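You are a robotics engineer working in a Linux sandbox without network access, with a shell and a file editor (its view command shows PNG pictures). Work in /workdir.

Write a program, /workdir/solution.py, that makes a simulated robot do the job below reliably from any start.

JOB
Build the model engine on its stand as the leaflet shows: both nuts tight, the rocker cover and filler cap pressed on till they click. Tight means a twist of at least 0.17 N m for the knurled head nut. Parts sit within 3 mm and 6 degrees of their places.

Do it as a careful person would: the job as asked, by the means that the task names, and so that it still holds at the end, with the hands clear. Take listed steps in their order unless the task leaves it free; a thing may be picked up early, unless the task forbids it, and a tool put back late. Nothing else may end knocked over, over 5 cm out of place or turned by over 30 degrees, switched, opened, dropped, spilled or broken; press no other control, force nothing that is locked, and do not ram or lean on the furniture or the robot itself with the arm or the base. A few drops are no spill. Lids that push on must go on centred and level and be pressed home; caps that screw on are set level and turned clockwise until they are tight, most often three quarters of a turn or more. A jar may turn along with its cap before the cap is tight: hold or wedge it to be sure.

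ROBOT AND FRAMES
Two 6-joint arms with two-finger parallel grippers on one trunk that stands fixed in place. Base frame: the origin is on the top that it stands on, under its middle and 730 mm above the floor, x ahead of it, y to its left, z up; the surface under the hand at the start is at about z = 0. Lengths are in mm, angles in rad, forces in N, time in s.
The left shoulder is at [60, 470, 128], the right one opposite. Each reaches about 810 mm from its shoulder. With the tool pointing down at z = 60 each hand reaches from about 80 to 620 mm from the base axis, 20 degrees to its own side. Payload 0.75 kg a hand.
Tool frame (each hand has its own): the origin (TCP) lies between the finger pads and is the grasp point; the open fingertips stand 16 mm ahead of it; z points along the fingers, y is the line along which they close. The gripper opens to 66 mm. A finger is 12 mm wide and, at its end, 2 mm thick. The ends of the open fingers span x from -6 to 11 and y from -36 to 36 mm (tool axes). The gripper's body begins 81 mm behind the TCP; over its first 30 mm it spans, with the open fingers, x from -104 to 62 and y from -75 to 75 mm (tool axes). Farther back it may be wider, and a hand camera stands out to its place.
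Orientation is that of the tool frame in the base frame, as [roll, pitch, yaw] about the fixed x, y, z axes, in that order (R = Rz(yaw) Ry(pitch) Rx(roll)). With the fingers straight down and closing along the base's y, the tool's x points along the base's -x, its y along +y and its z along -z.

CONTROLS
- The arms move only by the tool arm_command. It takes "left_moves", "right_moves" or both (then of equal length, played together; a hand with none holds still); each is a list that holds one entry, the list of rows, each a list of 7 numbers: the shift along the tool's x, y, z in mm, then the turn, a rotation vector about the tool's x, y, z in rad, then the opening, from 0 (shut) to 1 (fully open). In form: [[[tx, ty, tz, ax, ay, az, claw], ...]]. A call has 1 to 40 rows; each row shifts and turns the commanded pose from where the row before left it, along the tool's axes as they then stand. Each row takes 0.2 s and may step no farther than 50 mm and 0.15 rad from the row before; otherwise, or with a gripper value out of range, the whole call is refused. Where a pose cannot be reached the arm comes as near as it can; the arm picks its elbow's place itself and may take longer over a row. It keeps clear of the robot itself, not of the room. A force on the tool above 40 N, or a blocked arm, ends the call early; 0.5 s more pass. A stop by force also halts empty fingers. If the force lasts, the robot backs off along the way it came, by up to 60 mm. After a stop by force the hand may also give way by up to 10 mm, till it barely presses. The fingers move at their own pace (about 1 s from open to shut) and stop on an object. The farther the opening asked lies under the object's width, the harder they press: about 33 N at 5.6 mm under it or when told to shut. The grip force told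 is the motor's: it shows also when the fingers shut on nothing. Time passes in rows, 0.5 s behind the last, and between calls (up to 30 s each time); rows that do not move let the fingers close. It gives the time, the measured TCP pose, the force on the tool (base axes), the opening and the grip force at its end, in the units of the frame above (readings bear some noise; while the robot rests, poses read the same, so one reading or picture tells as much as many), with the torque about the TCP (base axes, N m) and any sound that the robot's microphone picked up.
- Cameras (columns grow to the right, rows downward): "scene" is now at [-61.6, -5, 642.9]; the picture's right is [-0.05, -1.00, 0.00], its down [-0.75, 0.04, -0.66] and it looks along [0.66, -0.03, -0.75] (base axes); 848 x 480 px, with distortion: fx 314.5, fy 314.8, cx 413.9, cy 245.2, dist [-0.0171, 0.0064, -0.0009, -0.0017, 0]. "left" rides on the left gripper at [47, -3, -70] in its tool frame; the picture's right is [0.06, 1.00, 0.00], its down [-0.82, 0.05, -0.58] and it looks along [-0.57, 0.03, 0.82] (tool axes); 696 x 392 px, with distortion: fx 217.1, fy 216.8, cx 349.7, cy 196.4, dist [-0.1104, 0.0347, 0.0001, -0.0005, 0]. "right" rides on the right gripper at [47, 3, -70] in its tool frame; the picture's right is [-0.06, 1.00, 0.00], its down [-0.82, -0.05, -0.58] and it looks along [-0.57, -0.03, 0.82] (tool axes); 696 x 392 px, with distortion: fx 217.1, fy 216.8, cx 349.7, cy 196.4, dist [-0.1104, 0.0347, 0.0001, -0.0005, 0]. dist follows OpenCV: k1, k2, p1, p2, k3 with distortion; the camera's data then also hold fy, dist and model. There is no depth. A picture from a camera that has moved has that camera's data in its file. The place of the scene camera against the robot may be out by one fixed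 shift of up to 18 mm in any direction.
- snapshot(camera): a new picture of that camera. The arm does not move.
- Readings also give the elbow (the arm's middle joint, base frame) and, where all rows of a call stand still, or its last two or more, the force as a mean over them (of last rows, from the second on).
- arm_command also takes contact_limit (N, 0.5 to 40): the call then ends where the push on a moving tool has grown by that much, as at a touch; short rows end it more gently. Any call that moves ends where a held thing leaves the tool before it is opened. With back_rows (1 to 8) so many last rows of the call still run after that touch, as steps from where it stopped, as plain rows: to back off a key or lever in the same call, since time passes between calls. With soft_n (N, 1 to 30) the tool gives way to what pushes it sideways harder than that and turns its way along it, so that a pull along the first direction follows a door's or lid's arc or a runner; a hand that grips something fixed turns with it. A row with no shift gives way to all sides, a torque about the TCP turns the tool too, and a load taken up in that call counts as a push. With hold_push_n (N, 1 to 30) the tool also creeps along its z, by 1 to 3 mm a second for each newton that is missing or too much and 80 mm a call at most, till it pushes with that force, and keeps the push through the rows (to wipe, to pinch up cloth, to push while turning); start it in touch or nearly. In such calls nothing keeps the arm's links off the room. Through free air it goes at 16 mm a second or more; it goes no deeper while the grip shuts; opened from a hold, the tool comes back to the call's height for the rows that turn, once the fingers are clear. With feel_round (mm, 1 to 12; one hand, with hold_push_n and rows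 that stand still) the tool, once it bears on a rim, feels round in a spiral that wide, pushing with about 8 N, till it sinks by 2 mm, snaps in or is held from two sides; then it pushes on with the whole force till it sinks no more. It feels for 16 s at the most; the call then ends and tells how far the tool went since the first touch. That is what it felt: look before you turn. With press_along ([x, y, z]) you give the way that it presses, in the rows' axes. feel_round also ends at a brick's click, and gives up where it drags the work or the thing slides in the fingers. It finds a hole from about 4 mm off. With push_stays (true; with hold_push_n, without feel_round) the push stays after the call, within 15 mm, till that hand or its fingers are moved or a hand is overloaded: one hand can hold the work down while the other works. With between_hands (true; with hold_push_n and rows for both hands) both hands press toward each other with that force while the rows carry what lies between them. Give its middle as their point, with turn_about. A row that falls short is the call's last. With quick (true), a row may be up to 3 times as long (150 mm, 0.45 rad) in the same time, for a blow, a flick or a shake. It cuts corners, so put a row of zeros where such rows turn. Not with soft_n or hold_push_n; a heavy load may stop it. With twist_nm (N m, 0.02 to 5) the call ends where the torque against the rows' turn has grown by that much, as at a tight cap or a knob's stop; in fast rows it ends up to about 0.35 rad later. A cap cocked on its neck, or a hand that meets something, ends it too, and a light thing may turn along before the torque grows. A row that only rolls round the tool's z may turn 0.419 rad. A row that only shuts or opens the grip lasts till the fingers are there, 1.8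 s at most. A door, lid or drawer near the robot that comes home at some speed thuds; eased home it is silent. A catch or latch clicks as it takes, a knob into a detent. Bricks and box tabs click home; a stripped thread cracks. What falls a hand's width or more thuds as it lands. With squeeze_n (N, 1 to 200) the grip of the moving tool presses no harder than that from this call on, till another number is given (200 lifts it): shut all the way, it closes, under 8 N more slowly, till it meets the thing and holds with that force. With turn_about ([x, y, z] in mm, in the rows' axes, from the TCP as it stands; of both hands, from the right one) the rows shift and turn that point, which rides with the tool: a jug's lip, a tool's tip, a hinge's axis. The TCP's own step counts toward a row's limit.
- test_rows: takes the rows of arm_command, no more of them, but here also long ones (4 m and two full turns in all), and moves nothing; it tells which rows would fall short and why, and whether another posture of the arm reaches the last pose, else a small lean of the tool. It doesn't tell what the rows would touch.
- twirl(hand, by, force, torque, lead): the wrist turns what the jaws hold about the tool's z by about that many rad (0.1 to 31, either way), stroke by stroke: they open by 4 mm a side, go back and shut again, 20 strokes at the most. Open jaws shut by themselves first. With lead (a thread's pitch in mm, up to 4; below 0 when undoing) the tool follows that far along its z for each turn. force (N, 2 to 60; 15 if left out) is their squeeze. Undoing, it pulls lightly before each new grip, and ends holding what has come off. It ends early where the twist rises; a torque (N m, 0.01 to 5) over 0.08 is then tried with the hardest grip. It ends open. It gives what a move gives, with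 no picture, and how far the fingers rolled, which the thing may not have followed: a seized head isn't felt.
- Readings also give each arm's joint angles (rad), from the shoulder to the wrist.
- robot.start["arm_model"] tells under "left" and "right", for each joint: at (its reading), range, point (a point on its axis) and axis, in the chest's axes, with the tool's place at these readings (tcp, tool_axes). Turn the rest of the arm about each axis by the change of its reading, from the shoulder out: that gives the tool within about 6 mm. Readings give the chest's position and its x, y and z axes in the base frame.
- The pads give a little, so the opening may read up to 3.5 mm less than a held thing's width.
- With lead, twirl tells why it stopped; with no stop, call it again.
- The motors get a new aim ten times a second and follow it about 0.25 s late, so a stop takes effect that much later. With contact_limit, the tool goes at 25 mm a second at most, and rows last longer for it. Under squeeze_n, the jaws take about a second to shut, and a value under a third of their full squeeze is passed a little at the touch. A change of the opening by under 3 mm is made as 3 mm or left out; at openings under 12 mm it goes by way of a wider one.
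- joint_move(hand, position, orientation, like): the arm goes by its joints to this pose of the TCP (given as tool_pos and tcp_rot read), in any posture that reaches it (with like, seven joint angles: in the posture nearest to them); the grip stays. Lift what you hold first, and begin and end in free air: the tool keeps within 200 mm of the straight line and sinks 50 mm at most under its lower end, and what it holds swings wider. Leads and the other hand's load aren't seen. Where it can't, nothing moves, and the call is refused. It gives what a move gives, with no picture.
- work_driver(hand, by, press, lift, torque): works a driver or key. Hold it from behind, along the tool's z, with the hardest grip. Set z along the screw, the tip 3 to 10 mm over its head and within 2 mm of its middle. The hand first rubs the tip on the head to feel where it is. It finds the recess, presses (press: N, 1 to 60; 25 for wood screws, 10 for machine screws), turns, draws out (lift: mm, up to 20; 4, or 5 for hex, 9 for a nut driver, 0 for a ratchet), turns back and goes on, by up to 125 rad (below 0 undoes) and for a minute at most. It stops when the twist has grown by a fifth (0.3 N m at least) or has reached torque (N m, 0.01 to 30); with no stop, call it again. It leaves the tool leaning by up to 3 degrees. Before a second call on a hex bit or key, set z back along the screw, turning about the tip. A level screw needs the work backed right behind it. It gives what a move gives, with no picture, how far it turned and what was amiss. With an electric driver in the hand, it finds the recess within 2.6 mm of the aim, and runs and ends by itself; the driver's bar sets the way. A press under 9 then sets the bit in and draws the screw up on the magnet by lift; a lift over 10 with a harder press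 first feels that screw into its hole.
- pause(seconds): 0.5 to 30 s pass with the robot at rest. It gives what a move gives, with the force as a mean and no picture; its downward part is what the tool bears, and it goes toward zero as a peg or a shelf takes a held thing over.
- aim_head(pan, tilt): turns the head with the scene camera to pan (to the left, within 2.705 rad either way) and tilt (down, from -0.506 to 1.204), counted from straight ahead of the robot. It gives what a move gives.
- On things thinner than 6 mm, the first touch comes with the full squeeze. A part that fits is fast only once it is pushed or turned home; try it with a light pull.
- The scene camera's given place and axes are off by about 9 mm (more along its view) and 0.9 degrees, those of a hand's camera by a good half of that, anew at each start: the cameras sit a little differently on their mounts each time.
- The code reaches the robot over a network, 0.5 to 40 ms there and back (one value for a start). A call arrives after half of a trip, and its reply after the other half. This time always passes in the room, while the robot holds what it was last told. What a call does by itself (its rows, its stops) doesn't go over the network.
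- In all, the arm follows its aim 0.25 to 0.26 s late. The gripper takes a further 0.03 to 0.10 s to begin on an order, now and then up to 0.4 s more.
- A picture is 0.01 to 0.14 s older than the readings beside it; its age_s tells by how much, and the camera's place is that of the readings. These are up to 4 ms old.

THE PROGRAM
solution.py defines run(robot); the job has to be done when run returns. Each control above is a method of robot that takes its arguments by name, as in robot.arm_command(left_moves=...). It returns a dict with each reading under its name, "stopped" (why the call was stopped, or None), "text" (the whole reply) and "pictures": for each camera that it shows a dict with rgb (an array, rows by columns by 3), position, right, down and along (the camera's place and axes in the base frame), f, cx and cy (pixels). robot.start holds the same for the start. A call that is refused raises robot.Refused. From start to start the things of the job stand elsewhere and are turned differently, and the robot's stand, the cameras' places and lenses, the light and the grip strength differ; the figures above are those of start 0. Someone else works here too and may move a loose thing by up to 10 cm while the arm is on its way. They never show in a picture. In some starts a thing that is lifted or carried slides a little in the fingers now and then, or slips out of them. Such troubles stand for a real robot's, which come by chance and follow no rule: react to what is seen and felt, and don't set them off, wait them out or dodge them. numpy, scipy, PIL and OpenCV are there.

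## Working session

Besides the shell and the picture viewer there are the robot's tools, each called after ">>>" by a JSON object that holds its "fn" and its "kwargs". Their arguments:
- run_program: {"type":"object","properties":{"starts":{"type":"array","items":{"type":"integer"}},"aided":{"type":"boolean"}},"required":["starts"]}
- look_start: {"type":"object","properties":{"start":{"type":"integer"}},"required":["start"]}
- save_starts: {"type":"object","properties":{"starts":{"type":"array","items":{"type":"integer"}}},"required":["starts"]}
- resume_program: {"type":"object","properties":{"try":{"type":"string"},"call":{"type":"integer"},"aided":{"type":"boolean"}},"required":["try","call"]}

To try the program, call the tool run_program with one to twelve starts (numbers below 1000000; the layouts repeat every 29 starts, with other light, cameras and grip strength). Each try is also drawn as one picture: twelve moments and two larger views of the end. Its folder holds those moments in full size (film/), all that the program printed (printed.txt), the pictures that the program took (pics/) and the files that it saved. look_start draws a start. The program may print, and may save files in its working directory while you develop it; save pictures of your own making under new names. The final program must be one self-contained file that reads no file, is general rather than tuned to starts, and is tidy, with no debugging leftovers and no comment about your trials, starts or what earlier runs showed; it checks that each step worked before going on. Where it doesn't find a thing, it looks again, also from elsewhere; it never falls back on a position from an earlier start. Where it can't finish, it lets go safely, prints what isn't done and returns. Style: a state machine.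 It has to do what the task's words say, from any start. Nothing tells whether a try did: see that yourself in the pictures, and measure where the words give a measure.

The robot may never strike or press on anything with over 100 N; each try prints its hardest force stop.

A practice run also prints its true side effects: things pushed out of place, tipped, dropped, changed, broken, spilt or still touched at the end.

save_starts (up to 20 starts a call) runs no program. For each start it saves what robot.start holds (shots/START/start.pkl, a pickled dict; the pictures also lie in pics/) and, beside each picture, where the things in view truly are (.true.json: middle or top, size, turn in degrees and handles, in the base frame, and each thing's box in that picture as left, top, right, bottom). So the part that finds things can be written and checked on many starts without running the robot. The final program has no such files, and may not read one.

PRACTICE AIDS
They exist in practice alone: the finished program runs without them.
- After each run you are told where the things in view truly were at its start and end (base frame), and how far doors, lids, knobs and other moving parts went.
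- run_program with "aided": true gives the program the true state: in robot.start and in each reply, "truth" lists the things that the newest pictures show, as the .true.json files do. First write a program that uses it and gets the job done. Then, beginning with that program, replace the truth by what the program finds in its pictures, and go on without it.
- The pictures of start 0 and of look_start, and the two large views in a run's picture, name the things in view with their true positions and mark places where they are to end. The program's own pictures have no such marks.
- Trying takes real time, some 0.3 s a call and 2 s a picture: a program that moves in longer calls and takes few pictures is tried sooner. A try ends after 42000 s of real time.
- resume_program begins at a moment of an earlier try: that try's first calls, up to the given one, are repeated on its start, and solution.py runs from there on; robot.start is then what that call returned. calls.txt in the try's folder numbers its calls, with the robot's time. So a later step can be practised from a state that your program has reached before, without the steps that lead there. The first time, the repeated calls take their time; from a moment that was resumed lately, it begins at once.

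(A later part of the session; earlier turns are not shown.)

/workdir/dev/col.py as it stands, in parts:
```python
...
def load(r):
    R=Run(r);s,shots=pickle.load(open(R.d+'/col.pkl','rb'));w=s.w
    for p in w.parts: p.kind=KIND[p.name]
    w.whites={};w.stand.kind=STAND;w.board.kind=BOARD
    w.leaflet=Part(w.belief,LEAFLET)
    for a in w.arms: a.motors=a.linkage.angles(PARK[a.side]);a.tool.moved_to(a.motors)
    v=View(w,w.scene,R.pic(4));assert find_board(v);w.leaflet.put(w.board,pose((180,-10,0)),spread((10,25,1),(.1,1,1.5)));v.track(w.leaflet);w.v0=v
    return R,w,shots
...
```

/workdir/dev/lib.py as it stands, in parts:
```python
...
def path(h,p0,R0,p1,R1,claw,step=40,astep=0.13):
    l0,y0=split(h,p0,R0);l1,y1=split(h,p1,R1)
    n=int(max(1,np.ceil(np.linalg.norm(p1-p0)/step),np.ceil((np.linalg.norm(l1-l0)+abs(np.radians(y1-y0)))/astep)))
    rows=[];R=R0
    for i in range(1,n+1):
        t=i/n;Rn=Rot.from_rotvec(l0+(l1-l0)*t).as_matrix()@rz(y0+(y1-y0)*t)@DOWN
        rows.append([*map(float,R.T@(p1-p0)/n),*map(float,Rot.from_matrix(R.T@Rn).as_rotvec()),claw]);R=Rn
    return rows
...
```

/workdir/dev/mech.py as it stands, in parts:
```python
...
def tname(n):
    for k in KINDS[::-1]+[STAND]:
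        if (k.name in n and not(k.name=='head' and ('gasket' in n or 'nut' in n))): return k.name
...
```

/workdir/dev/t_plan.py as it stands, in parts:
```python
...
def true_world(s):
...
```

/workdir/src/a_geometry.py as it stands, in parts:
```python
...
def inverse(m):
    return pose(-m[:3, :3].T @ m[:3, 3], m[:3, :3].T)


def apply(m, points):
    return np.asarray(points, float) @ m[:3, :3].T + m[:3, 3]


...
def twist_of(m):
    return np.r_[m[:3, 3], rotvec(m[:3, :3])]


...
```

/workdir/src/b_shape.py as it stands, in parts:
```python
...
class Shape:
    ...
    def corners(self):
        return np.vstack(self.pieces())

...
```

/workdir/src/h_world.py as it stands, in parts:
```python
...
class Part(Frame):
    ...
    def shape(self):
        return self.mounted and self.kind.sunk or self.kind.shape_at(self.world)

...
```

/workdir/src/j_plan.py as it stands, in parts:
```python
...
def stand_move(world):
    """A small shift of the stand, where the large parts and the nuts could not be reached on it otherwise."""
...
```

```bash
cd /workdir; cat src/c_kit.py | sed -n 1,400p | cut -c1-170; cat dev/t_plan.py dev/brief.sh dev/lg.sh dev/sub.py
```

```text
from b_shape import *
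# ----------------------------------------------------------------------------
# The kit. Each part's origin is the middle of its underside; the stand's lies
# under the middle of the engine, with x away from the radiator.
# ----------------------------------------------------------------------------

BOARD_TOP, FEET = 9.0, 4.0
BOARD_HALF = np.array([160.0, 380.0])
STUDS = (-56.0, 56.0)
BORES = {-37.5: 17.0, -12.5: 10.0, 12.5: 10.0, 37.5: 17.0}  # the place of each, and the height of its floor
PLATE = (-65, 65, -26, 26)
BASE_TOP, DECK_TOP, BLOCK_TOP, GASKET_TOP, HEAD_TOP, COVER_TOP, STUD_TOP = 16.0, 44.0, 86.0, 87.5, 107.5, 124.5, 121.0


def board_shape():
    s = Shape()
    s.rectangle(-160, 160, -380, 380, BOARD_TOP, (50, 110), NOT_GREEN)
    return s


def fixtures_shape():
    """What is fixed to the board: the radiator's holder and a peg."""
    s = Shape()
    s.box(52, 128, 314, 346, 0, 21)
    s.drum(44, -329, 7, 0, 23)
    return s


def leaflet_shape():
    """The card that leans back from its foot behind the board."""
    s = Shape()
    top = np.array([161.0, 0.0, 256.0])
    corners = [216 * Y, -216 * Y, top - 216 * Y, top + 216 * Y]
    for i in range(4):
        s.line(corners[i], corners[(i + 1) % 4], 40, LIGHT)
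    for step in range(24):
        s.box(top[0] * step / 24, top[0], -216, 216, 0, top[2] * (step + 1) / 24)
    return s


def robot_shape():
    """The feet of the arms and of the camera's mast, in the base frame."""
    s = Shape()
    for y in (-465, 470):
        s.drum(40, y, 122, 0, 25)
        s.drum(50, y, 75, 0, 170)
    s.drum(0, 0, 55, 0, 30)
    s.drum(-5, 0, 42, 0, 250)
    return s


def stand_shape():
    s = Shape()
    base = (-111.8, 95.8, -57.7, 57.7)
    s.box(*base, FEET, BASE_TOP)
    s.rectangle(*base, BASE_TOP, (40, 22), RED, 'far', 1.5)
    s.rectangle(*base, FEET, (40, 22), DARK, 'foot', 1.5)
    s.box(-109, -85, -33, 33, BASE_TOP, 26.2)
    s.rectangle(-109, -85, -33, 33, 26.2, (8, 22), LIGHT)
    s.rectangle(-104.4, -89.6, -28.3, 28.3, 26.2, (6, 20), DARK)
    s.drum(-52, -42, 13.6, BASE_TOP, 26.4)
    s.circle(-52, -42, 26.4, 13.6, 28, LIGHT)
    s.circle(-52, -42, 26.4, 10.0, 24, DARK)
    s.box(-66, 66, -26, 26, 40, DECK_TOP)
    s.box(-58, 58, -21, 21, BASE_TOP, DECK_TOP)
    for side in (-1, 1):
        s.line((-60, 25.8 * side, DECK_TOP), (60, 25.8 * side, DECK_TOP), 16, ANY)
        for x in (-22, 40):
            s.rectangle(x - 5.7, x + 5.7, *sorted((31.6 * side, 18 * side)), 25.6, (4, 5), LIGHT)
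    for x in STUDS:
        s.drum(x, 0, 2.8, DECK_TOP, STUD_TOP)
        s.rod(x, 0, DECK_TOP, 120, 2.75, 20, ANY)
    s.box(66, 78, -27, 27, 18, 72)
    s.box(78, 92, -21, 21, 24, 66)
    s.box(-72, -66, -16, 16, 24, 82)
    s.box(-82, -77, -23, 23, 42, 86)
    return s


def block_shape():
    s = Shape()
    s.box(*PLATE, 0, 42)
    s.rectangle(*PLATE, 42, (36, 16), RED)
    s.rectangle(*PLATE, 0.2, (30, 14), RED, 'foot')
    s.uprights(*PLATE, 0, 42, 12, RED)
    for x in BORES:
        s.circle(x, 0, 42, 10.3, 24, DARK)
    for x in STUDS:
        s.circle(x, 0, 42, 3.5, 12, DARK)
    s.patch(lattice((-50, -25, 0, 25, 50), (-19, 19), [42]), Z, SCARLET)
    for side in (-1, 1):
        s.patch(lattice((-50, -25, 0, 25, 50), [26 * side], (8, 34)), side * Y, SCARLET)
    return s


def gasket_shape():
    s = Shape()
    s.box(*PLATE, -0.5, 1.5)
    s.rectangle(*PLATE, 1.5, (36, 16), RED, 'far')
    s.rectangle(*PLATE, 0.5, (36, 16), RED, 'foot')
    for x in BORES:
        s.circle(x, 0, 1.5, 10.25, 24, ANY)
    for x in STUDS:
        s.circle(x, 0, 1.5, 3.45, 12, ANY)
    s.patch(lattice((-50, -25, 0, 25, 50), (-19, 19), [1.5]), Z, COPPER)
    return s


def head_shape():
    s = Shape()
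    s.box(*PLATE, 0, 20)
    s.rectangle(*PLATE, 20, (36, 16), LIGHT)
    s.uprights(*PLATE, 0, 20, 5, ANY)
    s.rectangle(*PLATE, 0, (20, 10), ANY, 'foot')
    for x in STUDS:
        s.circle(x, 0, 20, 3.55, 14, DARK)
    rail = (-33.4, 33.4, -11.4, 11.4)
    s.box(*rail, 19, 27)
    s.rectangle(*rail, 27, (24, 10), DARK, 'far')
    s.rectangle(*rail, 20, (24, 10), DARK, 'foot')
    s.drum(0, 44, 9.4, 8, 28)
    s.drum(0, 44, 5.3, 27, 38)
    s.rod(0, 44, 13, 28, 9.4, 8, YELLOW)
    s.rod(0, 44, 29, 38, 5.3, 4, YELLOW)
    s.circle(0, 44, 28, 9.4, 18, YELLOW, 'far')
    s.circle(0, 44, 38, 5.3, 16, ANY)
    s.box(-24, 24, 26, 40, 8, 15)
    s.drum(28, -38.5, 7.7, 3, 15.5)
    s.drum(28, -38.5, 4, 14, 27)
    s.rod(28, -38.5, 3, 15.5, 7.7, 5, RED)
    s.circle(28, -38.5, 15.5, 7.7, 18, RED, 'far')
    s.circle(28, -38.5, 27, 4, 14, ANY)
    s.box(-31, 31, -43, -26, 4, 12)
    s.patch(lattice((-45, 0, 45), (-19, 19), [20]), Z, GREY)
    s.patch((0, 44, 28) + 7 * ring(6), Z, BRASS)
    return s


def cover_shape():
    s = Shape()
    body = (-39, 39, -17, 17)
    s.box(*body, 0, 17)
    s.rectangle(*body, 17, (30, 14), RED, 'far', 1.5)
    s.rectangle(*body, 0, (30, 14), RED, 'foot', 1.5)
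    s.uprights(*body, 1, 16, 5, RED, 1.5)
    s.drum(0, 0, 4.3, 16, 23)
    s.circle(0, 0, 22.6, 4.3, 16, ANY, 'far')
    s.circle(0, 0, 17, 4.3, 16, ANY, 'band')
    s.rod(0, 0, 17, 22.6, 4.3, 3, ANY)
    s.patch(lattice((-36, -8, 8, 36), (-14, 14), [17]), Z, SCARLET)
    return s


def radiator_shape():
    s = Shape()
    tank, core = (-6.7, 6.7, -28, 28), (-6.1, 6.1, -27.1, 27.1)
    s.box(*tank, 73.5, 86.5)
    s.drum(0, 0, 4, 85, 90)
    s.rectangle(*tank, 86.5, (6, 22), YELLOW, 'far', 2)
    s.rectangle(*tank, 73.5, (6, 22), YELLOW, 'foot', 2)
    s.uprights(*tank, 74.5, 85.5, 4, YELLOW, 2)
    s.box(*core, 0, 75)
    s.uprights(*core, 13, 73.5, 16, ANY)
    s.rectangle(*core, 12, (4, 16), BLUE, 'foot')
    s.box(*tank, 1, 11)
    s.rectangle(*tank, 0, (4, 16), YELLOW, 'foot', 2)
    s.patch(lattice([0], (-22, -11, 11, 22), [86.5]), Z, BRASS)
    return s


def piston_shape():
    s = Shape()
    s.drum(0, 0, 10, 0, 23.6)
    s.circle(0, 0, 23.4, 5.46, 24, DARK)
    s.circle(0, 0, 24, 9.9, 28, ANY, 'far', 1.0)
    s.circle(0, 0, 21.4, 9.9, 24, LIGHT, 'band')
    s.rod(0, 0, 1, 23, 9.7, 6, ANY)
    s.circle(0, 0, 0, 9.9, 16, ANY, 'foot', 1.0)
    s.circle(0, 0, 15.8, 9.9, 16, DARK, 'band')
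    s.patch(24 * Z + 2.5 * ring(8), Z, BROWN)
    s.sleeve((5, 12), 10, GREY)
    return s


def crown_shape():
    """All that shows of a piston in its bore."""
    s = Shape()
    s.drum(0, 0, 10, 0, 23.6)
    s.circle(0, 0, 23.4, 5.46, 24, DARK)
    return s


def lying_piston_shape():
    """Polished faces that stand upright mirror the table, so a fallen part shows other edges."""
    s = Shape()
    s.drum(0, 0, 9, 0, 23.6)
    s.rod(0, 0, 0, 23, 9.15, 14, LIGHT)
    s.circle(0, 0, 0.5, 9.5, 32, LIGHT, 'band')
    s.circle(0, 0, 16.5, 9.5, 20, DARK, 'band')
    s.circle(0, 0, 23.5, 9.5, 32, DARK, 'band')
    s.sleeve((5, 12), 10, GREY)
    s.ribs = np.arange(15.5, 21.5, 0.5)
    return s


def filter_shape():
    s = Shape()
    s.drum(0, 0, 9.8, 0, 31)
    s.drum(0, 0, 7, 29, 34)
    s.circle(0, 0, 33.7, 9.6, 28, BLUE, 'far', 3.5)
    s.rod(0, 0, 1, 18, 9.6, 8, BLUE)
    s.rod(0, 0, 24.3, 30, 9.6, 4, BLUE)
    s.circle(0, 0, 24.3, 9.7, 24, DARK, 'band')
    s.circle(0, 0, 18.1, 10, 24, LIGHT, 'band')
    s.circle(0, 0, 0.3, 9.6, 24, BLUE, 'foot', 1.0)
    s.patch(34 * Z + 3 * ring(4), Z, NAVY)
    s.sleeve((4, 13, 28), 9.7, NAVY)
    return s


def nut_shape():
    s = Shape()
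    s.drum(0, 0, 11.4, 4, 14)
    s.drum(0, 0, 6.5, 0, 6)
    s.circle(0, 0, 14, 11.4, 32, YELLOW, 'far', 0.5)
    s.circle(0, 0, 14, 3.07, 16, DARK)
    s.rod(0, 0, 5, 13, 11.45, 4, YELLOW)
    s.circle(0, 0, 4.1, 11.4, 28, YELLOW, 'foot', 0.5)
    s.circle(0, 0, 0, 3.0, 16, DARK, 'under')
    s.circle(0, 0, 0, 6.5, 16, ANY, 'band')
    s.patch(14 * Z + 8 * ring(6), Z, BRASS)
    s.patch(4 * Z + 9 * ring(6), -Z, BRASS)
    s.sleeve([9], 11.3, BRASS)
    return s


def cap_shape():
    s = Shape()
    s.drum(0, 0, 8.4, 0, 13.5)
    s.circle(0, 0, 14, 8.2, 28, YELLOW, 'far', 1.5)
    s.rod(0, 0, 2, 12, 8.3, 6, YELLOW)
    s.circle(0, 0, 1.2, 8.3, 28, YELLOW, 'foot', 0.5)
    s.circle(0, 0, 0, 4.3, 16, DARK, 'under')
    s.patch(14 * Z + np.vstack([0 * ring(4), 4 * ring(4)]), Z, BRASS)
    s.sleeve([7], 8.3, BRASS)
    return s


def stack_shape():
    s = Shape()
    s.drum(0, 0, 7.5, 0, 22)
    s.drum(0, 0, 9, 20, 45)
    s.drum(0, 0, 5.5, 43, 60)
    s.circle(0, 0, 60, 4.1, 18, DARK)
    s.circle(0, 0, 60, 5.55, 18, ANY, 'far')
    s.rod(0, 0, 50, 60, 5.55, 4, ANY)
    s.rod(0, 0, 21, 45, 8.9, 10, ANY)
    s.circle(0, 0, 45, 9, 24, ANY)
    s.rod(0, 0, 0, 16, 7.45, 6, ANY)
    s.circle(0, 0, 0, 7.45, 14, ANY, 'foot')
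    s.sleeve((8, 28, 38, 55), 5.5, GREY)
    return s


def lying_stack_shape():
    s = Shape()
    s.drum(0, 0, 5, 0, 60)
    for low, high, r in ((0, 16, 6.5), (21, 45, 7.3), (50, 60, 4.6)):
        s.rod(0, 0, low, high, r, (high - low) // 2, LIGHT)
    s.circle(0, 0, 0, 7, 20, LIGHT, 'band')
    s.circle(0, 0, 60, 5, 20, DARK, 'band')
    s.sleeve((8, 28, 38, 55), 5.5, GREY)
    s.ribs = np.r_[16:21:0.5, 45:50:0.5]
    return s


def cleaner_shape():
    s = Shape()
    s.drum(0, 0, 20.2, 0, 15)
    s.drum(0, 0, 12, 13, 17)
    s.circle(0, 0, 14.7, 21, 48, ANY, 'far', 1.0)
    s.circle(0, 0, 13.4, 21, 48, LIGHT, 'band')
    s.circle(0, 0, 0, 20.2, 36, DARK, 'foot')
    s.rod(0, 0, 0, 12, 20.2, 4, DARK)
    s.patch(16 * Z + 15 * ring(10), Z, GREY)
    s.sleeve([6], 20, GREY)
    return s


TIP, WIDEST = 16.5, 66.0
FINGER_TIP = np.array([[8.5, 0.3, 17.1], [-1.5, 0.0, 16.2]])
FINGER_ROOT = np.array([[18.6, 25.5, -36.5], [-25.4, 6.7, -49.2]])
FINGER_WINDOW = np.array([[5.3, 4.9, -20.9], [9.5, 6.9, -43.0], [21.8, 7.2, -55.8], [2.8, 6.9, -55.9]])


def fingers_shape(width):
    """The outlines of both fingers in the tool frame, as their own camera sees them."""
    s = Shape()
    for a, b, count in ((FINGER_ROOT[0], FINGER_TIP[0], 24), (*FINGER_TIP, 6), (FINGER_TIP[1], FINGER_ROOT[1], 24),
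                        (*FINGER_WINDOW[:2], 8), (*FINGER_WINDOW[2:], 8)):
        a, b = a + Y * width / 2, b + Y * width / 2
        s.line(a, b, count, DARK)
        s.line(b * (1, -1, 1), a * (1, -1, 1), count, DARK)
    return s


def finger_points(width, side, back=0.0):
    """Points over one finger, which widens and thickens from its tip; back widens it away from the camera."""
    depth, across, through = lattice(np.r_[0:20:4, 20:64:7, 95], np.linspace(0, 1, 5), np.linspace(0, 1, 3)).T
    low, high = np.maximum(-1.5 - back - 0.365 * depth, -27), np.interp(depth, (0, 53, 66), (8.5, 18.6, 28))
    inner, outer = 0.1 * depth, np.interp(depth, (0, 54), (2, 26))
    return np.c_[low + (high - low) * across, side * (width / 2 + inner + (outer - inner) * through), TIP - depth]


def palm_shape():
    """The gripper behind its fingers: rail, camera, bracket and wrist."""
    s = Shape()
    s.box(-38, 30, -77, 77, -102, -78)
    s.box(30, 62, -13, 13, -90, -66)
    s.box(-106, -38, -24, 24, -138, -95)
    s.box(-36, 36, -36, 36, -225, -102)
    return s


@dataclass(eq=False)
class Kind:
    """What there is to know of one sort of part."""
    name: str
    shape: Shape
    height: float
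    ways: int               # in how many turns about z it looks the same
    width: float = 0        # between the fingers
    pinch: float = 0        # the height at which they take it
    lowest: float = 0       # how far down its side their tips may reach
    host: str = ''          # what it goes onto
    seats: tuple = ()       # its places there
    depth: float = 0        # how far it slides in
    rest: float = 0         # how far over its seat it is let go
    force: float = 0        # how hard it may be pushed to make it start
    clicks: bool = False
    squeeze: float = 200
    lying: Shape = None
    sunk: Shape = None

    @cached_property
    def size(self):
        return length(self.shape.corners[:, :2]).max()

    def shape_at(self, world):
        return self.lying if self.lying and abs(world[2, 2]) < 0.7 else self.shape

    @cached_property
    def alike(self):
        return [spin(2 * np.pi * i / self.ways) for i in range(self.ways)]

    def most_like(self, world, model):
        """Of the poses that look the same as a given one, the nearest to a model."""
        if self.ways == ROUND:
            return pose(world[:3, 3], rot(swing(model[:3, 2], world[:3, 2])) @ model[:3, :3])
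        return max((world @ turn for turn in self.alike), key=lambda m: m[:3, 0] @ model[:3, 0])


def on_studs(height, xs=(0,)):
    return dict(host='stand', seats=tuple((x, 0, height) for x in xs), depth=STUD_TOP - height)


ROUND = 24
KINDS = [  # in the order of the leaflet
    Kind('radiator', radiator_shape(), 90, 2, 56, 79, 74, 'stand', ((-97, 0, BASE_TOP),), 10.3, force=10),
    Kind('oil filter', filter_shape(), 34, ROUND, 20, 25, 20, 'stand', ((-52, -42, BASE_TOP),), 10.6, force=20),
    Kind('block', block_shape(), 42, 2, 52, 31, 21, **on_studs(DECK_TOP)),
    Kind('piston', piston_shape(), 24, ROUND, 20, 16, 11, 'block', tuple((x, 0, 17) for x in BORES), 25, rest=15,
         force=20, lying=lying_piston_shape(), sunk=crown_shape()),
    Kind('gasket', gasket_shape(), 1.5, 2, 52, 0.7, -5, **on_studs(BLOCK_TOP), rest=12, squeeze=12),
    Kind('head', head_shape(), 27, 1, 23, 24, 20.5, **on_studs(GASKET_TOP)),
    Kind('nut', nut_shape(), 14, ROUND, 23, 9, 3, **on_studs(HEAD_TOP, STUDS), rest=6.3),
    Kind('rocker cover', cover_shape(), 17, 2, 34, 9, 3, 'head', ((0, 0, 20),), 7, clicks=True),
    Kind('filler cap', cap_shape(), 14, ROUND, 17, 7, 3, 'rocker cover', ((0, 0, 17),), 6, clicks=True),
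    Kind('exhaust stack', stack_shape(), 60, ROUND, 18, 33, 25, 'head', ((28, -38.5, 15.5),), 11.5,
         force=20, lying=lying_stack_shape()),
    Kind('air cleaner', cleaner_shape(), 18, ROUND, 41, 8, 3, 'head', ((0, 44, 28),), 10, force=20),
]
STAND = Kind('stand', stand_shape(), 60, 1, 52, 42, 36)
BOARD = Kind('board', board_shape(), BOARD_TOP, 2)
LEAFLET = Kind('leaflet', leaflet_shape(), 256, 1)
PALM, FIXTURES, ROBOT = palm_shape(), fixtures_shape(), robot_shape()
from col import *
from m_job import *
import json
def true_world(s):
    st=pickle.load(open(f'shots/{s}/start.pkl','rb'));T={}
    class F: start=st
    for c in('scene','left','right'):
        try: T.update({(t['name'],tuple(t['centre'])):t for t in json.load(open(f'shots/{s}/pics/000_{c}.true.json'))['things']})
        except FileNotFoundError: pass
    w=World(F)
    for a in w.arms: a.stands_at(PARKED[a.side])
    g=tpose([t for t in T.values() if tname(t['name'])=='gasket'][0]);w.board.local=pose(g[:3,3]*(1,1,0),g[:3,:3])@spin(90*DEG)@pose((-30,-212,0));w.leaflet.put(w.board,pose((178,0,0)),spread(1,1))
    for t in T.values():
        k=tname(t['name'])
        if not k: continue
        p=next(p for p in [w.stand]+w.parts if p.name==k and not p.found);P=tpose(t)
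        if t['tilt']>3:
            out,_=w.edge_near(np.array(t['centre']));A=rot(t['tilt']*DEG*cross(Z,out))@rot(t['yaw']*DEG*Z);P=pose(t['centre'],A)@pose(-p.kind.height/2*Z)
        p.put(GROUND,P,spread(1,1));p.found=True
    return w
if __name__=='__main__':
  for r in sys.argv[1:]:
    w=true_world(r);t0=time.time();m=stand_move(w);o=[]
    if m.arm: o.append(f'STAND {time.time()-t0:.0f}s {m.arm.side} {m.cost:.1f} {(m.goal-m.start)[:2,3]} {twist_of(inverse(m.start)@m.goal)[5]/DEG:.0f}');w.stand.local=m.goal
    for k in KINDS:
        for seat in k.seats:
            ps=sorted([p for p in w.parts if p.kind is k and p.found and not p.mounted],key=lambda part: (round(tilt_of(part.world)), part.middle[0]))
            p=(ps or [p for p in w.parts if p.kind is k and not p.mounted])[0];S=w.named(k.host).world@pose(seat);d=[]
            for i in range(4*bool(ps)):
                T0=tilt_of(p.world)/DEG;m=Planner(w,p,S).next_move()
                if not m.arm: d.append('NO');break
                if not m.mounts or m.cost>2.9 or i: d.append(f'T{T0:.0f}'*int(T0>3)+f'{m.arm.side[0]}{m.cost:.1f}/'+','.join(str(round(180-tilt_of(e@m.grasp.tool)/DEG)) for e in (m.start,m.goal)[m.mounts:]))
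                if m.mounts: break
                p.local=m.goal if tilt_of(m.goal)>.7 else pose((*m.goal[:2,3],9))@spin(bearing(m.goal[:3,0]))
            if d: o.append(k.name[-5:]+':'+'>'.join(d))
            p.put(w.named(k.host),pose(seat),spread(1,1));p.mounted=p.found=True
            if k.name=='piston':
                a,ax,tip=piston_push(w,S@pose(25*Z))
                if not a or ax[2,2]>-.99: o.append('push'+('12' if a else 'NO'))
    print(r,*o,flush=True)
#!/bin/bash
# brief.sh RUN : one line per part
python3 - "$1" <<'P'
import sys,re
L=open(f'/workdir/runs/{sys.argv[1]}/log.txt').read().split('\n');out=[];cur='';ns=0
def flush():
    global cur
    if cur: out.append(cur)
    cur=''
for l in L:
    l=re.sub(r' +',' ',l).replace('[ ','[')
    m=re.match(r'== \[(\d+)\] t=(\d+) real=\d+ (\w+) ?(.*?)( me .*)?$',l)
    if m:
        n,t,s,k=m.group(1,2,3,4)
        if s=='PICK': flush();cur=f'[{n}] {k.strip()[-7:]}'
        elif s in('SEARCH','RECOVER','DRAG','SET_DOWN','FINISH','REVIEW'): cur+=f' {s}[{n},t{t}]'
        elif s=='SCREW': cur+='.'
        continue
    if l.startswith(' move'): m=re.search(r'(left|right) cost (\S+) mounts (\w+) lean (\[.*?\])',l);cur+=f' {m[1][0]}{m[2]} {m[4].replace(" ","")} '
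    elif l.startswith(' align'): cur+='a'
    elif l.startswith(' rim'): cur+=' RIM'+l.split()[1]+' '
    elif l.startswith(' end'): cur+=l.replace(' 0. ]',']').replace(' -0. ]',']')
    elif l.startswith(' share'): cur+=' |'+l[7:]
    elif l.startswith(' seated'):
        v=[abs(float(x)) for x in l[l.index('[')+1:-1].split()]
        if max(v)>1.5 and not cur.endswith(l[l.index('['):]): cur+=l[l.index('['):]
    elif 'nut miss' in l: cur+=','
    elif l.startswith(' tighten'): cur+=' T'+''.join(l.split()[-4:])
    elif l.startswith(' inspect'): cur+='i'
    elif l.startswith(' ADOPT'): cur+='+'
    elif l.startswith('Setback'): cur+=' !!'+l[9:70]
    elif 'heard' in l: cur+=' '+re.search(r"'heard': '(.*?)'",l)[1].upper()
    elif 'stopped in' in l: cur+=' STOP'+l.split()[0]+l.split(':')[1][:22]
    elif l.startswith(('END','Traceback','Given','STOPPED','The eng')) or 'Error' in l: flush();out.append(l)
flush();print('\n'.join(out))
P
#!/bin/bash
# lg.sh RUN FROMCALL [TOCALL] [v]: log lines between calls (without look lines unless v)
awk -v a=$2 -v b=${3:-99999} -v v=$4 'match($0,/\[[0-9]+\]/){n=substr($0,RSTART+1,RLENGTH-2)+0} n>=a&&n<=b&&(v!=""||$0!~/\] look/)' /workdir/runs/$1/log.txt | sed 's/\.0,/,/g; s/\.0\]/]/g; s/  */ /g' | cut -c1-175
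import re
def path(p): return '/workdir/src/'+p+'.py' if '/' not in p else p
def sub(p,a,b,n=1):
    p=path(p);s=open(p).read();assert a in s,(p,a);open(p,'w').write(s.replace(a,b) if n==0 else s.replace(a,b,n))
def redef(p,name,new,nth=0):
    """replace a def/class (by name) with new text ('' deletes)"""
    p=path(p);L=open(p).read().split('\n');i=[i for i,l in enumerate(L) if re.match(rf'\s*(def|class) {name}\b',l)][nth];ind=len(L[i])-len(L[i].lstrip());j=i+1
    while j<len(L) and (not L[j].strip() or len(L[j])-len(L[j].lstrip())>ind): j+=1
    if new:
        while not L[j-1].strip(): j-=1
    L[i:j]=new.strip('\n').split('\n') if new else [];open(p,'w').write('\n'.join(L).rstrip('\n')+'\n')
```

```bash
cd /workdir; cat src/i_finding.py; ls dev; nproc; free -g
```

```text
from h_world import *
# ----------------------------------------------------------------------------
# Finding the board and the parts without knowing where they are
# ----------------------------------------------------------------------------

GASKET_RISERS = 8.5
BOARD_GRID = lattice(np.arange(-150, 151, 10), np.arange(-370, 371, 10), [BOARD_TOP])
CELL = 2.0
CELLS = lattice(np.arange(-280, 261, CELL), np.arange(-490, 491, CELL), [14]).reshape(-1, 491, 3)
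LEVEL, LYING, LOOSE = spread((20, 20, 0.4), (0.2, 0.2, 8)), spread((1.5, 20, 20), (12, 2, 0.1)), spread((20, 20, 3), 8)


def find_board(view):
    """The board is the grey rectangle that has the green table all round it."""
    picture, board = view.picture, view.world.board
    into = inverse(view.camera.world)
    xs, ys = np.arange(60, 680, 4), np.arange(-600, 560, 4)
    colour = sample(picture.rgb, picture.project(apply(into, lattice(xs, ys, [BOARD_TOP]))).reshape(len(xs), -1, 2))
    green = colour @ np.float32([-0.5, 1, -0.5]) / (colour.sum(2) + 20)
    green = np.clip(green, *np.percentile(green, (25, 75)))
    best = []
    for turn in np.arange(-12, 13) * DEG:
        cells = apply(spin(-turn), lattice(np.arange(-220, 221, 4), np.arange(-420, 421, 4), [0]))
        outside = (np.abs(cells[:, :2]) - BOARD_HALF).max(1).reshape(111, -1)
        pattern = np.sign(outside) * (np.abs(outside) < 22)
        pattern -= np.abs(pattern) * pattern.sum() / np.abs(pattern).sum()
        _, score, _, (j, i) = cv2.minMaxLoc(cv2.matchTemplate(green.astype('f4'), pattern.astype('f4'), cv2.TM_CCORR))
        best.append((score, turn, xs[i] + 220, ys[j] + 420))
    _, turn, x, y = max(best)
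    return enter(view, board, pose((x, y, 0)) @ spin(turn), spread((20, 20, 0.1), (0.01, 0.01, 3)))


def enter(view, part, seen, sigma):
    """Puts a part into the belief at the pose where a picture shows it."""
    belief = view.world.belief
    part.put(GROUND, seen, sigma)
    part.mounted = False
    relative, slope = part.seen_from(view.camera)
    fit = view.fits[part] = Fit(view.picture, part.shape, relative, slope @ belief.cover @ slope.T, relative,
                                view.others(part), (4, 3, 2, 1.5))
    part.found = bool(fit.share > 0.3)
    if part.found:
        belief.update(slope, fit.weight, fit.pull)
    return part.found


@dataclass
class Sighting:
    merit: float
    kind: Kind
    world: np.ndarray
    sigma: np.ndarray
    odds: float
    span: float = 0.0   # how many pixels of edge it explains

    @property
    def middle(self):
        return apply(self.world, self.kind.height / 2 * Z)


class Finder:
    """Explains the sharp edges in a picture that belong to nothing known as missing parts."""

    def __init__(self, view):
        self.view, self.world, self.picture, self.eye = view, view.world, view.picture, view.camera.world
        world, picture, board = self.world, self.picture, self.world.board.world
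        self.into, self.others = inverse(self.eye), view.others(None)
        grid = apply(self.into @ board, BOARD_GRID)
        grid = grid[picture.shows(grid)]
        if len(grid) > 300:
            world.whites[view.camera] = np.median(sample(picture.rgb, picture.project(grid)[None])[0], 0) + 1
        self.white = world.whites.get(view.camera, np.full(3, 100.0))
        self.scale = picture.focal[0] / (1.15 * self.eye[2, 3])
        self.known = picture.blocked.copy()
        pieces = [apply(board, corners) for corners in FIXTURES.pieces()] + ROBOT.pieces()
        pieces += [apply(board, lattice((x - 3, x + 3), (y - 3, y + 3), (0, BOARD_TOP)))
                   for x, y in BOARD_HALF * lattice((-1, 1), (-1, 1))]
        for corners in pieces:
            picture.paint(self.known, apply(self.into, corners), round(2.4 + 2 * self.scale))
        for part in world.present():
            self.explain(part)
        self.cells = apply(board, CELLS)
        seen = apply(self.into, self.cells)
        behind = inverse(world.leaflet.world)
        self.pixels = picture.project(seen)
        self.shown = picture.shows(seen) & (length(seen) < 1.7 * self.eye[2, 3] + 20)
        self.shown[self.shown] = ~LEAFLET.shape.hides(apply(behind, self.cells[self.shown]),
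                                                      apply(behind, self.eye[:3, 3]), 2 + 3 / self.scale)

    def explain(self, part):
        for corners in part.shape.pieces():
            self.picture.paint(self.known, apply(self.into @ part.world, corners), round(2.4 + 3 * self.scale))

    def bare(self):
        """The cells of the table that this picture shows."""
        return self.shown & (sample(self.known, self.pixels, cv2.INTER_NEAREST) == 0)

    def is_bare(self, place):
        return not sample(self.known, self.picture.project(apply(self.into, [[place]])), cv2.INTER_NEAREST).any()

    def spots(self, size):
        """Places round which unexplained edges run in all directions, the clearest first."""
        gx, gy = self.picture.slope(1)
        xx, xy, yy = ((a * b).sum(2) for a, b in ((gx, gx), (gx, gy), (gy, gy)))
        sharp = np.sqrt(xx + yy) + 1e-6
        weight = np.clip(sharp - max(0.15, 3 * np.median(sharp)), 0, 1) / sharp ** 2 * (self.known == 0)
        xx, xy, yy = (cv2.GaussianBlur(sample(weight * t, self.pixels) * self.bare(), (0, 0), 0.45 * size / CELL)
                      for t in (xx, xy, yy))
        odd, spots = (xx + yy - np.hypot(xx - yy, 2 * xy)) * np.sqrt(self.scale), []
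        peaks = odd * (odd == cv2.dilate(odd, np.ones((7, 7))))
        while len(spots) < 40 and peaks.max() > 0.06:
            column, row = cv2.minMaxLoc(peaks)[3]
            spots.append((float(peaks.max()), self.cells[row, column]))
            cv2.circle(peaks, (column, row), round(size / CELL), 0, -1)
        return spots

    def on_level(self, pixel, height):
        """Where the ray through a pixel meets a level plane."""
        ray = self.eye[:3, :3] @ self.picture.rays(pixel)[0]
        return self.eye[:3, 3] + ray * (height - self.eye[2, 3]) / min(ray[2], -0.01)

    def attitudes(self, kind, place):
        """The ways in which a part may rest near a place: axes, how firmly they are known, and how likely."""
        headings = [0] if kind.ways == ROUND else np.arange(0, 360 / kind.ways, 7.5) * DEG
        ways = [(rot(heading * Z), LEVEL, 1.0) for heading in headings]
        out, beyond = self.world.edge_near(place)
        if kind.ways == ROUND:
            for heading in np.arange(0, 360, 20) * DEG:
                toppled = np.cos(heading) > 0.7 and beyond > 0
                ways += [(rot((bearing(out) + heading) * Z) @ rot(90 * DEG * Y), LYING, 0.98 if toppled else 0.88)]
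            ways += [(rot(np.pi * Y), LEVEL, 0.9)]
        if abs(beyond) < kind.size + 8 and kind.height < 20 and kind.name != 'gasket':
            tilts = (12, 26, 40, 54) if kind.ways == ROUND else (8, 18)
            ways += [(rot(tilt * DEG * cross(Z, out)) @ rot((bearing(out) + heading) * Z), LOOSE, 0.93)
                     for tilt in tilts for heading in headings]
        return ways

    def rested(self, kind, axes, pixel):
        """The pose with these axes that rests on the board or the table, with its middle at a pixel."""
        bulk = (kind.shape.corners - kind.height / 2 * Z) @ axes.T
        height, slanted = BOARD_TOP / 2 - bulk[:, 2].min(), 0.03 < abs(axes[2, 2]) < 0.998
        for _ in range(2):
            under = self.world.floor_at(self.on_level(pixel, height) + bulk * (1 if slanted else 0.5))
            height = (under - bulk[:, 2]).max() + {'gasket': GASKET_RISERS, 'stand': FEET}.get(kind.name, 0)
        return pose(self.on_level(pixel, height), axes) @ pose(-kind.height / 2 * Z)

    def tint_match(self, kind, relative):
        """How well the colours at a pose are those of a kind, from 0 to 1."""
        paints = kind.shape_at(self.eye @ relative).paints
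        points = apply(relative, paints[:, :3])
        shown = ((unit(points) * (paints[:, 3:6] @ relative[:3, :3].T)).sum(1) < -0.25) & self.picture.shows(points)
        if not shown.any():
            return 0.7
        colour = sample(self.picture.rgb, self.picture.project(points[shown])[None])[0] / self.white + 0.01
        chroma, tint = colour / colour.sum(1)[:, None] - 1 / 3, paints[shown, 6:]
        alike = np.exp(-(length(unit(chroma) - unit(tint)) / 0.5) ** 2)
        alike *= np.clip(length(chroma) / (0.35 * length(tint) + 1e-9), 0, 1)
        alike = np.where(tint.any(1), alike, np.exp(-(length(chroma) / 0.08) ** 2))
        return np.maximum(alike, 0.7 * ((colour * self.white).min(1) > 200)).mean()

    def rib_match(self, kind, ribs, relative):
        """Tells the ends of a lying part apart: 1 where the shade changes more at its ribs than at the other end."""
        if ribs is None:
            return 1.0
        facing = 6.5 * apply(spin(bearing(inverse(relative)[:3, 3])), ring(18)[np.arange(-2, 3)])
        low, high = (sample(self.picture.rgb, self.picture.project(apply(relative, facing + heights[:, None, None] * Z)))
                     for heights in np.r_[ribs, kind.height - ribs] + [[-0.8], [0.8]])
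        here, there = np.abs(high - low).reshape(2, -1).mean(1) + 2
        return min(1.0, here / (1.6 * there))

    def judge(self, guess, turning=10):
        """Draws a guessed sighting onto the picture, turning it by about so many degrees at most, and rates it."""
        kind, start = guess.kind, self.into @ guess.world
        shape = kind.shape_at(guess.world)
        doubt = np.diag(np.minimum(np.hypot(guess.sigma, spread(2, 0.7)), spread(5, turning)) ** 2)
        fit = Fit(self.picture, shape, start, doubt, start, self.others, (4, 3, 3, 2, 1.5))
        if not fit.share:
            return replace(guess, merit=0.0, span=0.0)
        whole = fit.count / fit.outline.facing
        looks = self.tint_match(kind, fit.relative) * self.rib_match(kind, shape.ribs, fit.relative)
        turn = rotvec(start[:3, :3].T @ fit.relative[:3, :3]) * (guess.sigma[3:] > 3 * DEG)
        middle = self.picture.project(apply(fit.relative, kind.height / 2 * Z))
        gaps = np.minimum(length(np.diff(fit.outline.pixels, axis=0)), 2.5 * fit.outline.scale[1:])
        return replace(guess, merit=fit.share * guess.odds * np.sqrt(looks * whole), span=gaps @ fit.hits[1:],
                       world=self.rested(kind, guess.world[:3, :3] @ rot(turn), middle))

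    def sight(self, kinds, place):
        """The best explanations of what shows at a place."""
        trials, sightings = [], []
        pixel = self.picture.project(apply(self.into, place))
        scale = self.picture.focal[0] / length(place - self.eye[:3, 3])
        for kind in kinds:
            radius = (0.8 * max(kind.size, kind.height / 2) + 8) * scale
            step = max(2.0, 2 * scale, radius / 14)
            shifts = lattice(*[np.arange(-radius, radius + 1, step)] * 2)
            shifts = shifts[length(shifts) <= 1.05 * radius]
            for axes, sigma, odds in self.attitudes(kind, place):
                outline = Outline(self.picture, kind.shape_at(axes), self.into @ self.rested(kind, axes, pixel), ())
                if len(outline.points) >= 30:
                    pick = np.unique(np.linspace(0, len(outline.points) - 1, 50).astype(int))
                    scores = outline.scores(outline.pixels[pick] + shifts[:, None], pick, round(step / 2))
                    guess = self.rested(kind, axes, pixel + shifts[scores.argmax()])
                    tint = 0.2 + 0.8 * np.sqrt(self.tint_match(kind, self.into @ guess))
                    trials.append(Sighting(scores.max() * odds * tint, kind, guess, sigma, odds))
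        trials.sort(key=lambda trial: -trial.merit)
        for kind in kinds:
            sightings += [self.judge(trial) for trial in [trial for trial in trials if trial.kind is kind][:6]
                          if trial.merit > max(0.6 * trials[0].merit, 0.15)]
        return sightings


def ranked(sightings):
    """The best first, where those that explain less of the picture than others count for less."""
    most = max([sighting.span for sighting in sightings], default=0) + 1e-6
    return sorted((replace(sighting, merit=sighting.merit * np.sqrt(sighting.span / most)) for sighting in sightings),
                  key=lambda sighting: -sighting.merit)
Cs0.pkl
__pycache__
brief.sh
calib.py
calls.py
cmd.py
col.py
g_fing.py
g_leaf.py
g_parts.py
g_round.py
g_stand.py
g_stand2.py
geo.py
harness.py
kin.py
lg.sh
lib.py
mech.py
ov.py
plot.py
runs.py
stand.pkl
stub.sh
sub.py
t2.sh
t_edge.py
t_est.py
t_mask.py
t_plan.py
t_rect.py
t_show.py
t_small.py
t_survey.py
t_trim.py
t_z.py
tab.py
x_col.py
x_jit.py
x_job.py
x_nut.py
x_prof.py
2
               total        used        free      shared  buff/cache   available
Mem:               3           0           3           0           0           3
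Swap:              0           0           0
```

```bash
cd /workdir; for r in 023_start26 023_start25; do grep -E "^== .* (SURVEY|CALIBRATE|SEARCH|PICK|FINISH)" runs/$r/log.txt | cut -c1-60; tail -1 runs/$r/log.txt; dev/brief.sh $r; done
```

```text
== [0] t=0 real=0 SURVEY radiator 
== [4] t=4 real=18 CALIBRATE radiator 
== [27] t=63 real=70 SEARCH radiator 
== [62] t=146 real=160 PICK radiator me [445.5 285.1  54.3] 
== [90] t=181 real=214 PICK oil filter me [203.  171.1  27.4
== [117] t=211 real=263 PICK block me [456.9  97.3  30.1] z9
== [174] t=276 real=415 PICK piston me [236.5 258.8  20.9] z
== [209] t=326 real=518 PICK piston me [296.4 182.1  20.9] z
== [214] t=334 real=528 SEARCH piston me [296.4 182.3  20.9]
== [218] t=341 real=536 PICK piston me [268.1 265.9  20.9] z
== [250] t=380 real=624 PICK piston me [455.1 225.9  21. ] z
== [293] t=436 real=753 PICK piston me [499.5 301.   20.9] z
== [326] t=477 real=838 PICK gasket me [385.3 165.7  19.1] z
== [361] t=511 real=912 PICK head me [ 455.2 -251.5   23.1] 
== [400] t=553 real=1055 PICK nut me [242.    2.9  16. ] z9.
== [493] t=740 real=1880 PICK nut me [253.6 115.9  16. ] z9.
== [656] t=1030 real=3245 PICK rocker cover me [ 210.3 -343.
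== [685] t=1065 real=3311 PICK filler cap me [ 367.  -236.9 
== [712] t=1094 real=3378 PICK exhaust stack me [ 430.7 -425
== [738] t=1122 real=3430 PICK air cleaner me [ 265.7 -226.5
== [765] t=1152 real=3486 FINISH  
END 766 1155.0 3488 94
++++++ SEARCH[27,t63]i+i+i+i+i+ii+i+i+i+ii+
[62] adiator l0.6 [0,0] aa end 0.3 [0.7 -1.] -1.6
[90]  filter l1.9 [20,20] aa end 0.8 [1.2 -0.] -0.0
[117] block l2.2 [20,20] aa end 65.1 [0.3 -1.1] -0.3 RIM-11.9 aa end 0.9 [0.3 -0.7] -0.3
[174] piston l2.3 [30,30] a end 15.2 [-0.3 -0.5] -0.1
[209] piston l1.5 [20,20]  SEARCH[214,t334]i+
[218] piston l1.6 [20,20] a end 16.0 [0.7 -0.7] -0.3
[250] piston l1.5 [10,10] aaa end 15.6 [0.5 -1.] -0.3
[293] piston l1.2 [10,10] aa end 15.4 [0.4 -0.7] -0.6
[326] gasket l1.7 [20,20] aa end 13.1 [-0.2 -0.7] 0.2
[361] head r0.9 [0,0] aa end 0.0 [-0.4 0.6] -0.2
[400] nut l1.2 [10,10] aa end 7.1 [-0.6 0.] 0.9.,,.,,.,.,,,.,.,.,,, STOP[479] the torque grew by th, Ttighten[0.0,0.25,0.28]
[493] nut r1.7 [20,20] aa RIM1.2 aaa end 6.5 [0.4 0.6] 1.6.,.,,,,,.,,,,,. !!the hand did not come free of the nut RECOVER[559,t857].,,,,,.,,,,,.,,,,,.,,,,, STOP[604] the held thing left t,,, T0.02,0.01,0.01,0.03].,,,,, STOP[637] the torque grew by th,,,,, T[0.0,0.04,0.23,0.32]
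[656] r cover r0.9 [1,0] aaa SNAP end 0.0 [0.1 0.7] -0.7
[685] ler cap r0.5 [0,0] a SNAP end 0.2 [-0.4 -0.3] 0.6
[712] t stack r0.5 [1,0] aa end 1.2 [0.8 0.5] -0.4
[738] cleaner r1.0 [10,10] aa end -0.1 [1.4 0.4] -0.2 FINISH[765,t1152]
The engine is built.
END 766 1155.0 3488 94
== [0] t=0 real=0 SURVEY radiator 
== [4] t=5 real=14 CALIBRATE radiator 
== [27] t=60 real=62 SEARCH radiator 
== [64] t=130 real=141 PICK radiator me [444.1 301.3  54.4] 
== [93] t=162 real=194 PICK oil filter me [327.6 335.8  26.1
== [118] t=189 real=236 PICK block me [466.4 182.6  30.5] z9
== [161] t=242 real=335 PICK piston me [233.   -4.3  20.9] z
== [195] t=284 real=423 PICK piston me [240.7  37.8  20.9] z
== [234] t=331 real=524 PICK piston me [241.1  80.1  20.9] z
== [265] t=365 real=591 PICK piston me [264.4 206.6  20.9] z
== [299] t=410 real=667 PICK gasket me [380.3 184.2  19.3] z
== [335] t=447 real=745 PICK head me [ 443.2 -234.6   22.8] 
== [372] t=487 real=900 PICK nut me [ 245.1 -345.3   16. ] z
== [470] t=686 real=1992 PICK nut me [ 302.  -443.4    7. ] 
END 521 772.2 2496 72
++++++ SEARCH[27,t60]i+i+i+i+i+i+iiii+ii+i+i+
[64] adiator l0.6 [0,0] aaa end 0.2 [0.5 0.] -1.4
[93]  filter l1.9 [10,10] a end 0.9 [0.4 0.1] 1.7
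[118] block l1.8 [20,20] aa end 0.7 [0.2 -0.9] -0.2
[161] piston l0.8 [0,0] aa end 15.9 [-0.1 0.1] -0.4
[195] piston r0.5 [0,0] aaa end 15.2 [-0.1 0.1] 0.3
[234] piston r1.0 [10,10] a end 15.2 [0.7 -0.3] -1.1
[265] piston l1.8 [20,20] aa end 16.6 [0.5 0.6] -0.5
[299] gasket l1.7 [20,20] aa end 11.3 [-0.2 -0.5] 0.2
[335] head r1.1 [0,0] a end 0.3 [0.2 -1.6] -0.2
[372] nut r1.7 [10,10] aaa end 6.9 [0.5 0.] 1.3.,,,,,.,,,.,,,.,.,.,., STOP[456] the torque grew by th, Ttighten[0.0,0.28,0.28]
[470] nut r0.7 [0,0] aa end 7.2 [0.1 -0.4] 0.7.,,,,. !!the hand did not come free of the nut RECOVER[507,t739].,,,,,. !!the hand did not come free of the nut RECOVER[521,t772]
STOPPED BY TEST
Given up (the hand did not come free of the nut). Not done: nut, rocker cover, filler cap, exhaust stack, air cleaner
END 521 772.2 2496 72
```

```bash
cd /workdir; cat > /tmp/a.py <<'E'
import sys; sys.path[:0]=['/workdir/dev','/workdir/src']
from t_plan import *
for s in (2,5,13,28,3,6,7,11,14,16,18,20,21,23):
    w=true_world(s);st=w.stand
    t=[t for t in json.load(open(f'shots/{s}/pics/000_scene.true.json'))['things'] if tname(t['name'])=='stand'][0]
    feet=apply(inverse(w.board.world)@st.world,STAND.shape.corners[:8:2])[:,:2]
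    m=stand_move(w)
    print(s,t['centre'],t['foot_top_z'],t['yaw'],t['tilt'],feet.round().tolist(),m.arm and (m.arm.side,round(m.cost,1),(m.goal-m.start)[:2,3].round(),round(twist_of(inverse(m.start)@m.goal)[5]/DEG)))
E
OMP_NUM_THREADS=1 python3 /tmp/a.py
```

```text
2 [261.0, -163.0, 69.0] [6.0, 131.0] -6.0 1 [[-210.0, -163.0], [-198.0, -48.0], [-4.0, -184.0], [8.0, -69.0]] ('right', np.float64(12.1), array([-74.,  31.]), -22)
5 [259.0, -91.0, 69.0] [6.0, 131.0] -170.0 1 [[-11.0, 31.0], [9.0, -83.0], [-215.0, -5.0], [-195.0, -119.0]] ('right', np.float64(3.4), array([-11.,  28.]), -12)
13 [207.0, -33.0, 68.0] [5.0, 131.0] -168.0 1 [[-58.0, 88.0], [-32.0, -24.0], [-261.0, 42.0], [-235.0, -71.0]] None
28 [266.0, -49.0, 70.0] [9.0, 130.0] 56.0 0 [[-97.0, -108.0], [-191.0, -42.0], [22.0, 62.0], [-72.0, 128.0]] None
3 [369.0, 9.0, 70.0] [9.0, 130.0] -172.0 0 [[110.0, 133.0], [126.0, 18.0], [-96.0, 104.0], [-80.0, -11.0]] ('right', np.float64(5.0), array([-16., -39.]), -22)
6 [334.0, -77.0, 70.0] [9.0, 130.0] -161.0 0 [[51.0, 58.0], [89.0, -51.0], [-145.0, -9.0], [-107.0, -118.0]] ('right', np.float64(4.2), array([-16.,  39.]), -22)
7 [376.0, -32.0, 70.0] [9.0, 130.0] -179.0 0 [[117.0, 75.0], [119.0, -41.0], [-91.0, 71.0], [-89.0, -45.0]] ('right', np.float64(4.3), array([-30.,   0.]), -22)
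11 [390.0, -51.0, 70.0] [9.0, 130.0] -69.0 0 [[-63.0, 72.0], [45.0, 114.0], [11.0, -122.0], [119.0, -80.0]] ('right', np.float64(3.0), array([-28., -11.]), 0)
14 [404.0, -19.0, 70.0] [9.0, 130.0] -99.0 0 [[5.0, 128.0], [119.0, 109.0], [-27.0, -77.0], [87.0, -96.0]] ('right', np.float64(3.6), array([-18.,   8.]), 12)
16 [404.0, -28.0, 70.0] [9.0, 130.0] -84.0 0 [[-26.0, 116.0], [89.0, 128.0], [-5.0, -90.0], [110.0, -78.0]] ('right', np.float64(3.6), array([-42.,   0.]), 0)
18 [357.0, -45.0, 70.0] [9.0, 130.0] 3.0 0 [[-91.0, -66.0], [-97.0, 49.0], [117.0, -55.0], [111.0, 60.0]] ('right', np.float64(3.4), array([-14., -14.]), -22)
20 [379.0, -39.0, 70.0] [9.0, 130.0] 56.0 0 [[7.0, -110.0], [-89.0, -46.0], [123.0, 62.0], [27.0, 126.0]] ('right', np.float64(5.3), array([-39.,  16.]), 12)
21 [362.0, -35.0, 70.0] [9.0, 130.0] 53.0 0 [[-16.0, -106.0], [-109.0, -36.0], [109.0, 60.0], [16.0, 130.0]] ('left', np.float64(4.9), array([-28.,  11.]), 12)
23 [288.0, -28.0, 70.0] [9.0, 130.0] 17.0 0 [[-156.0, -67.0], [-190.0, 44.0], [42.0, -6.0], [8.0, 105.0]] None
```

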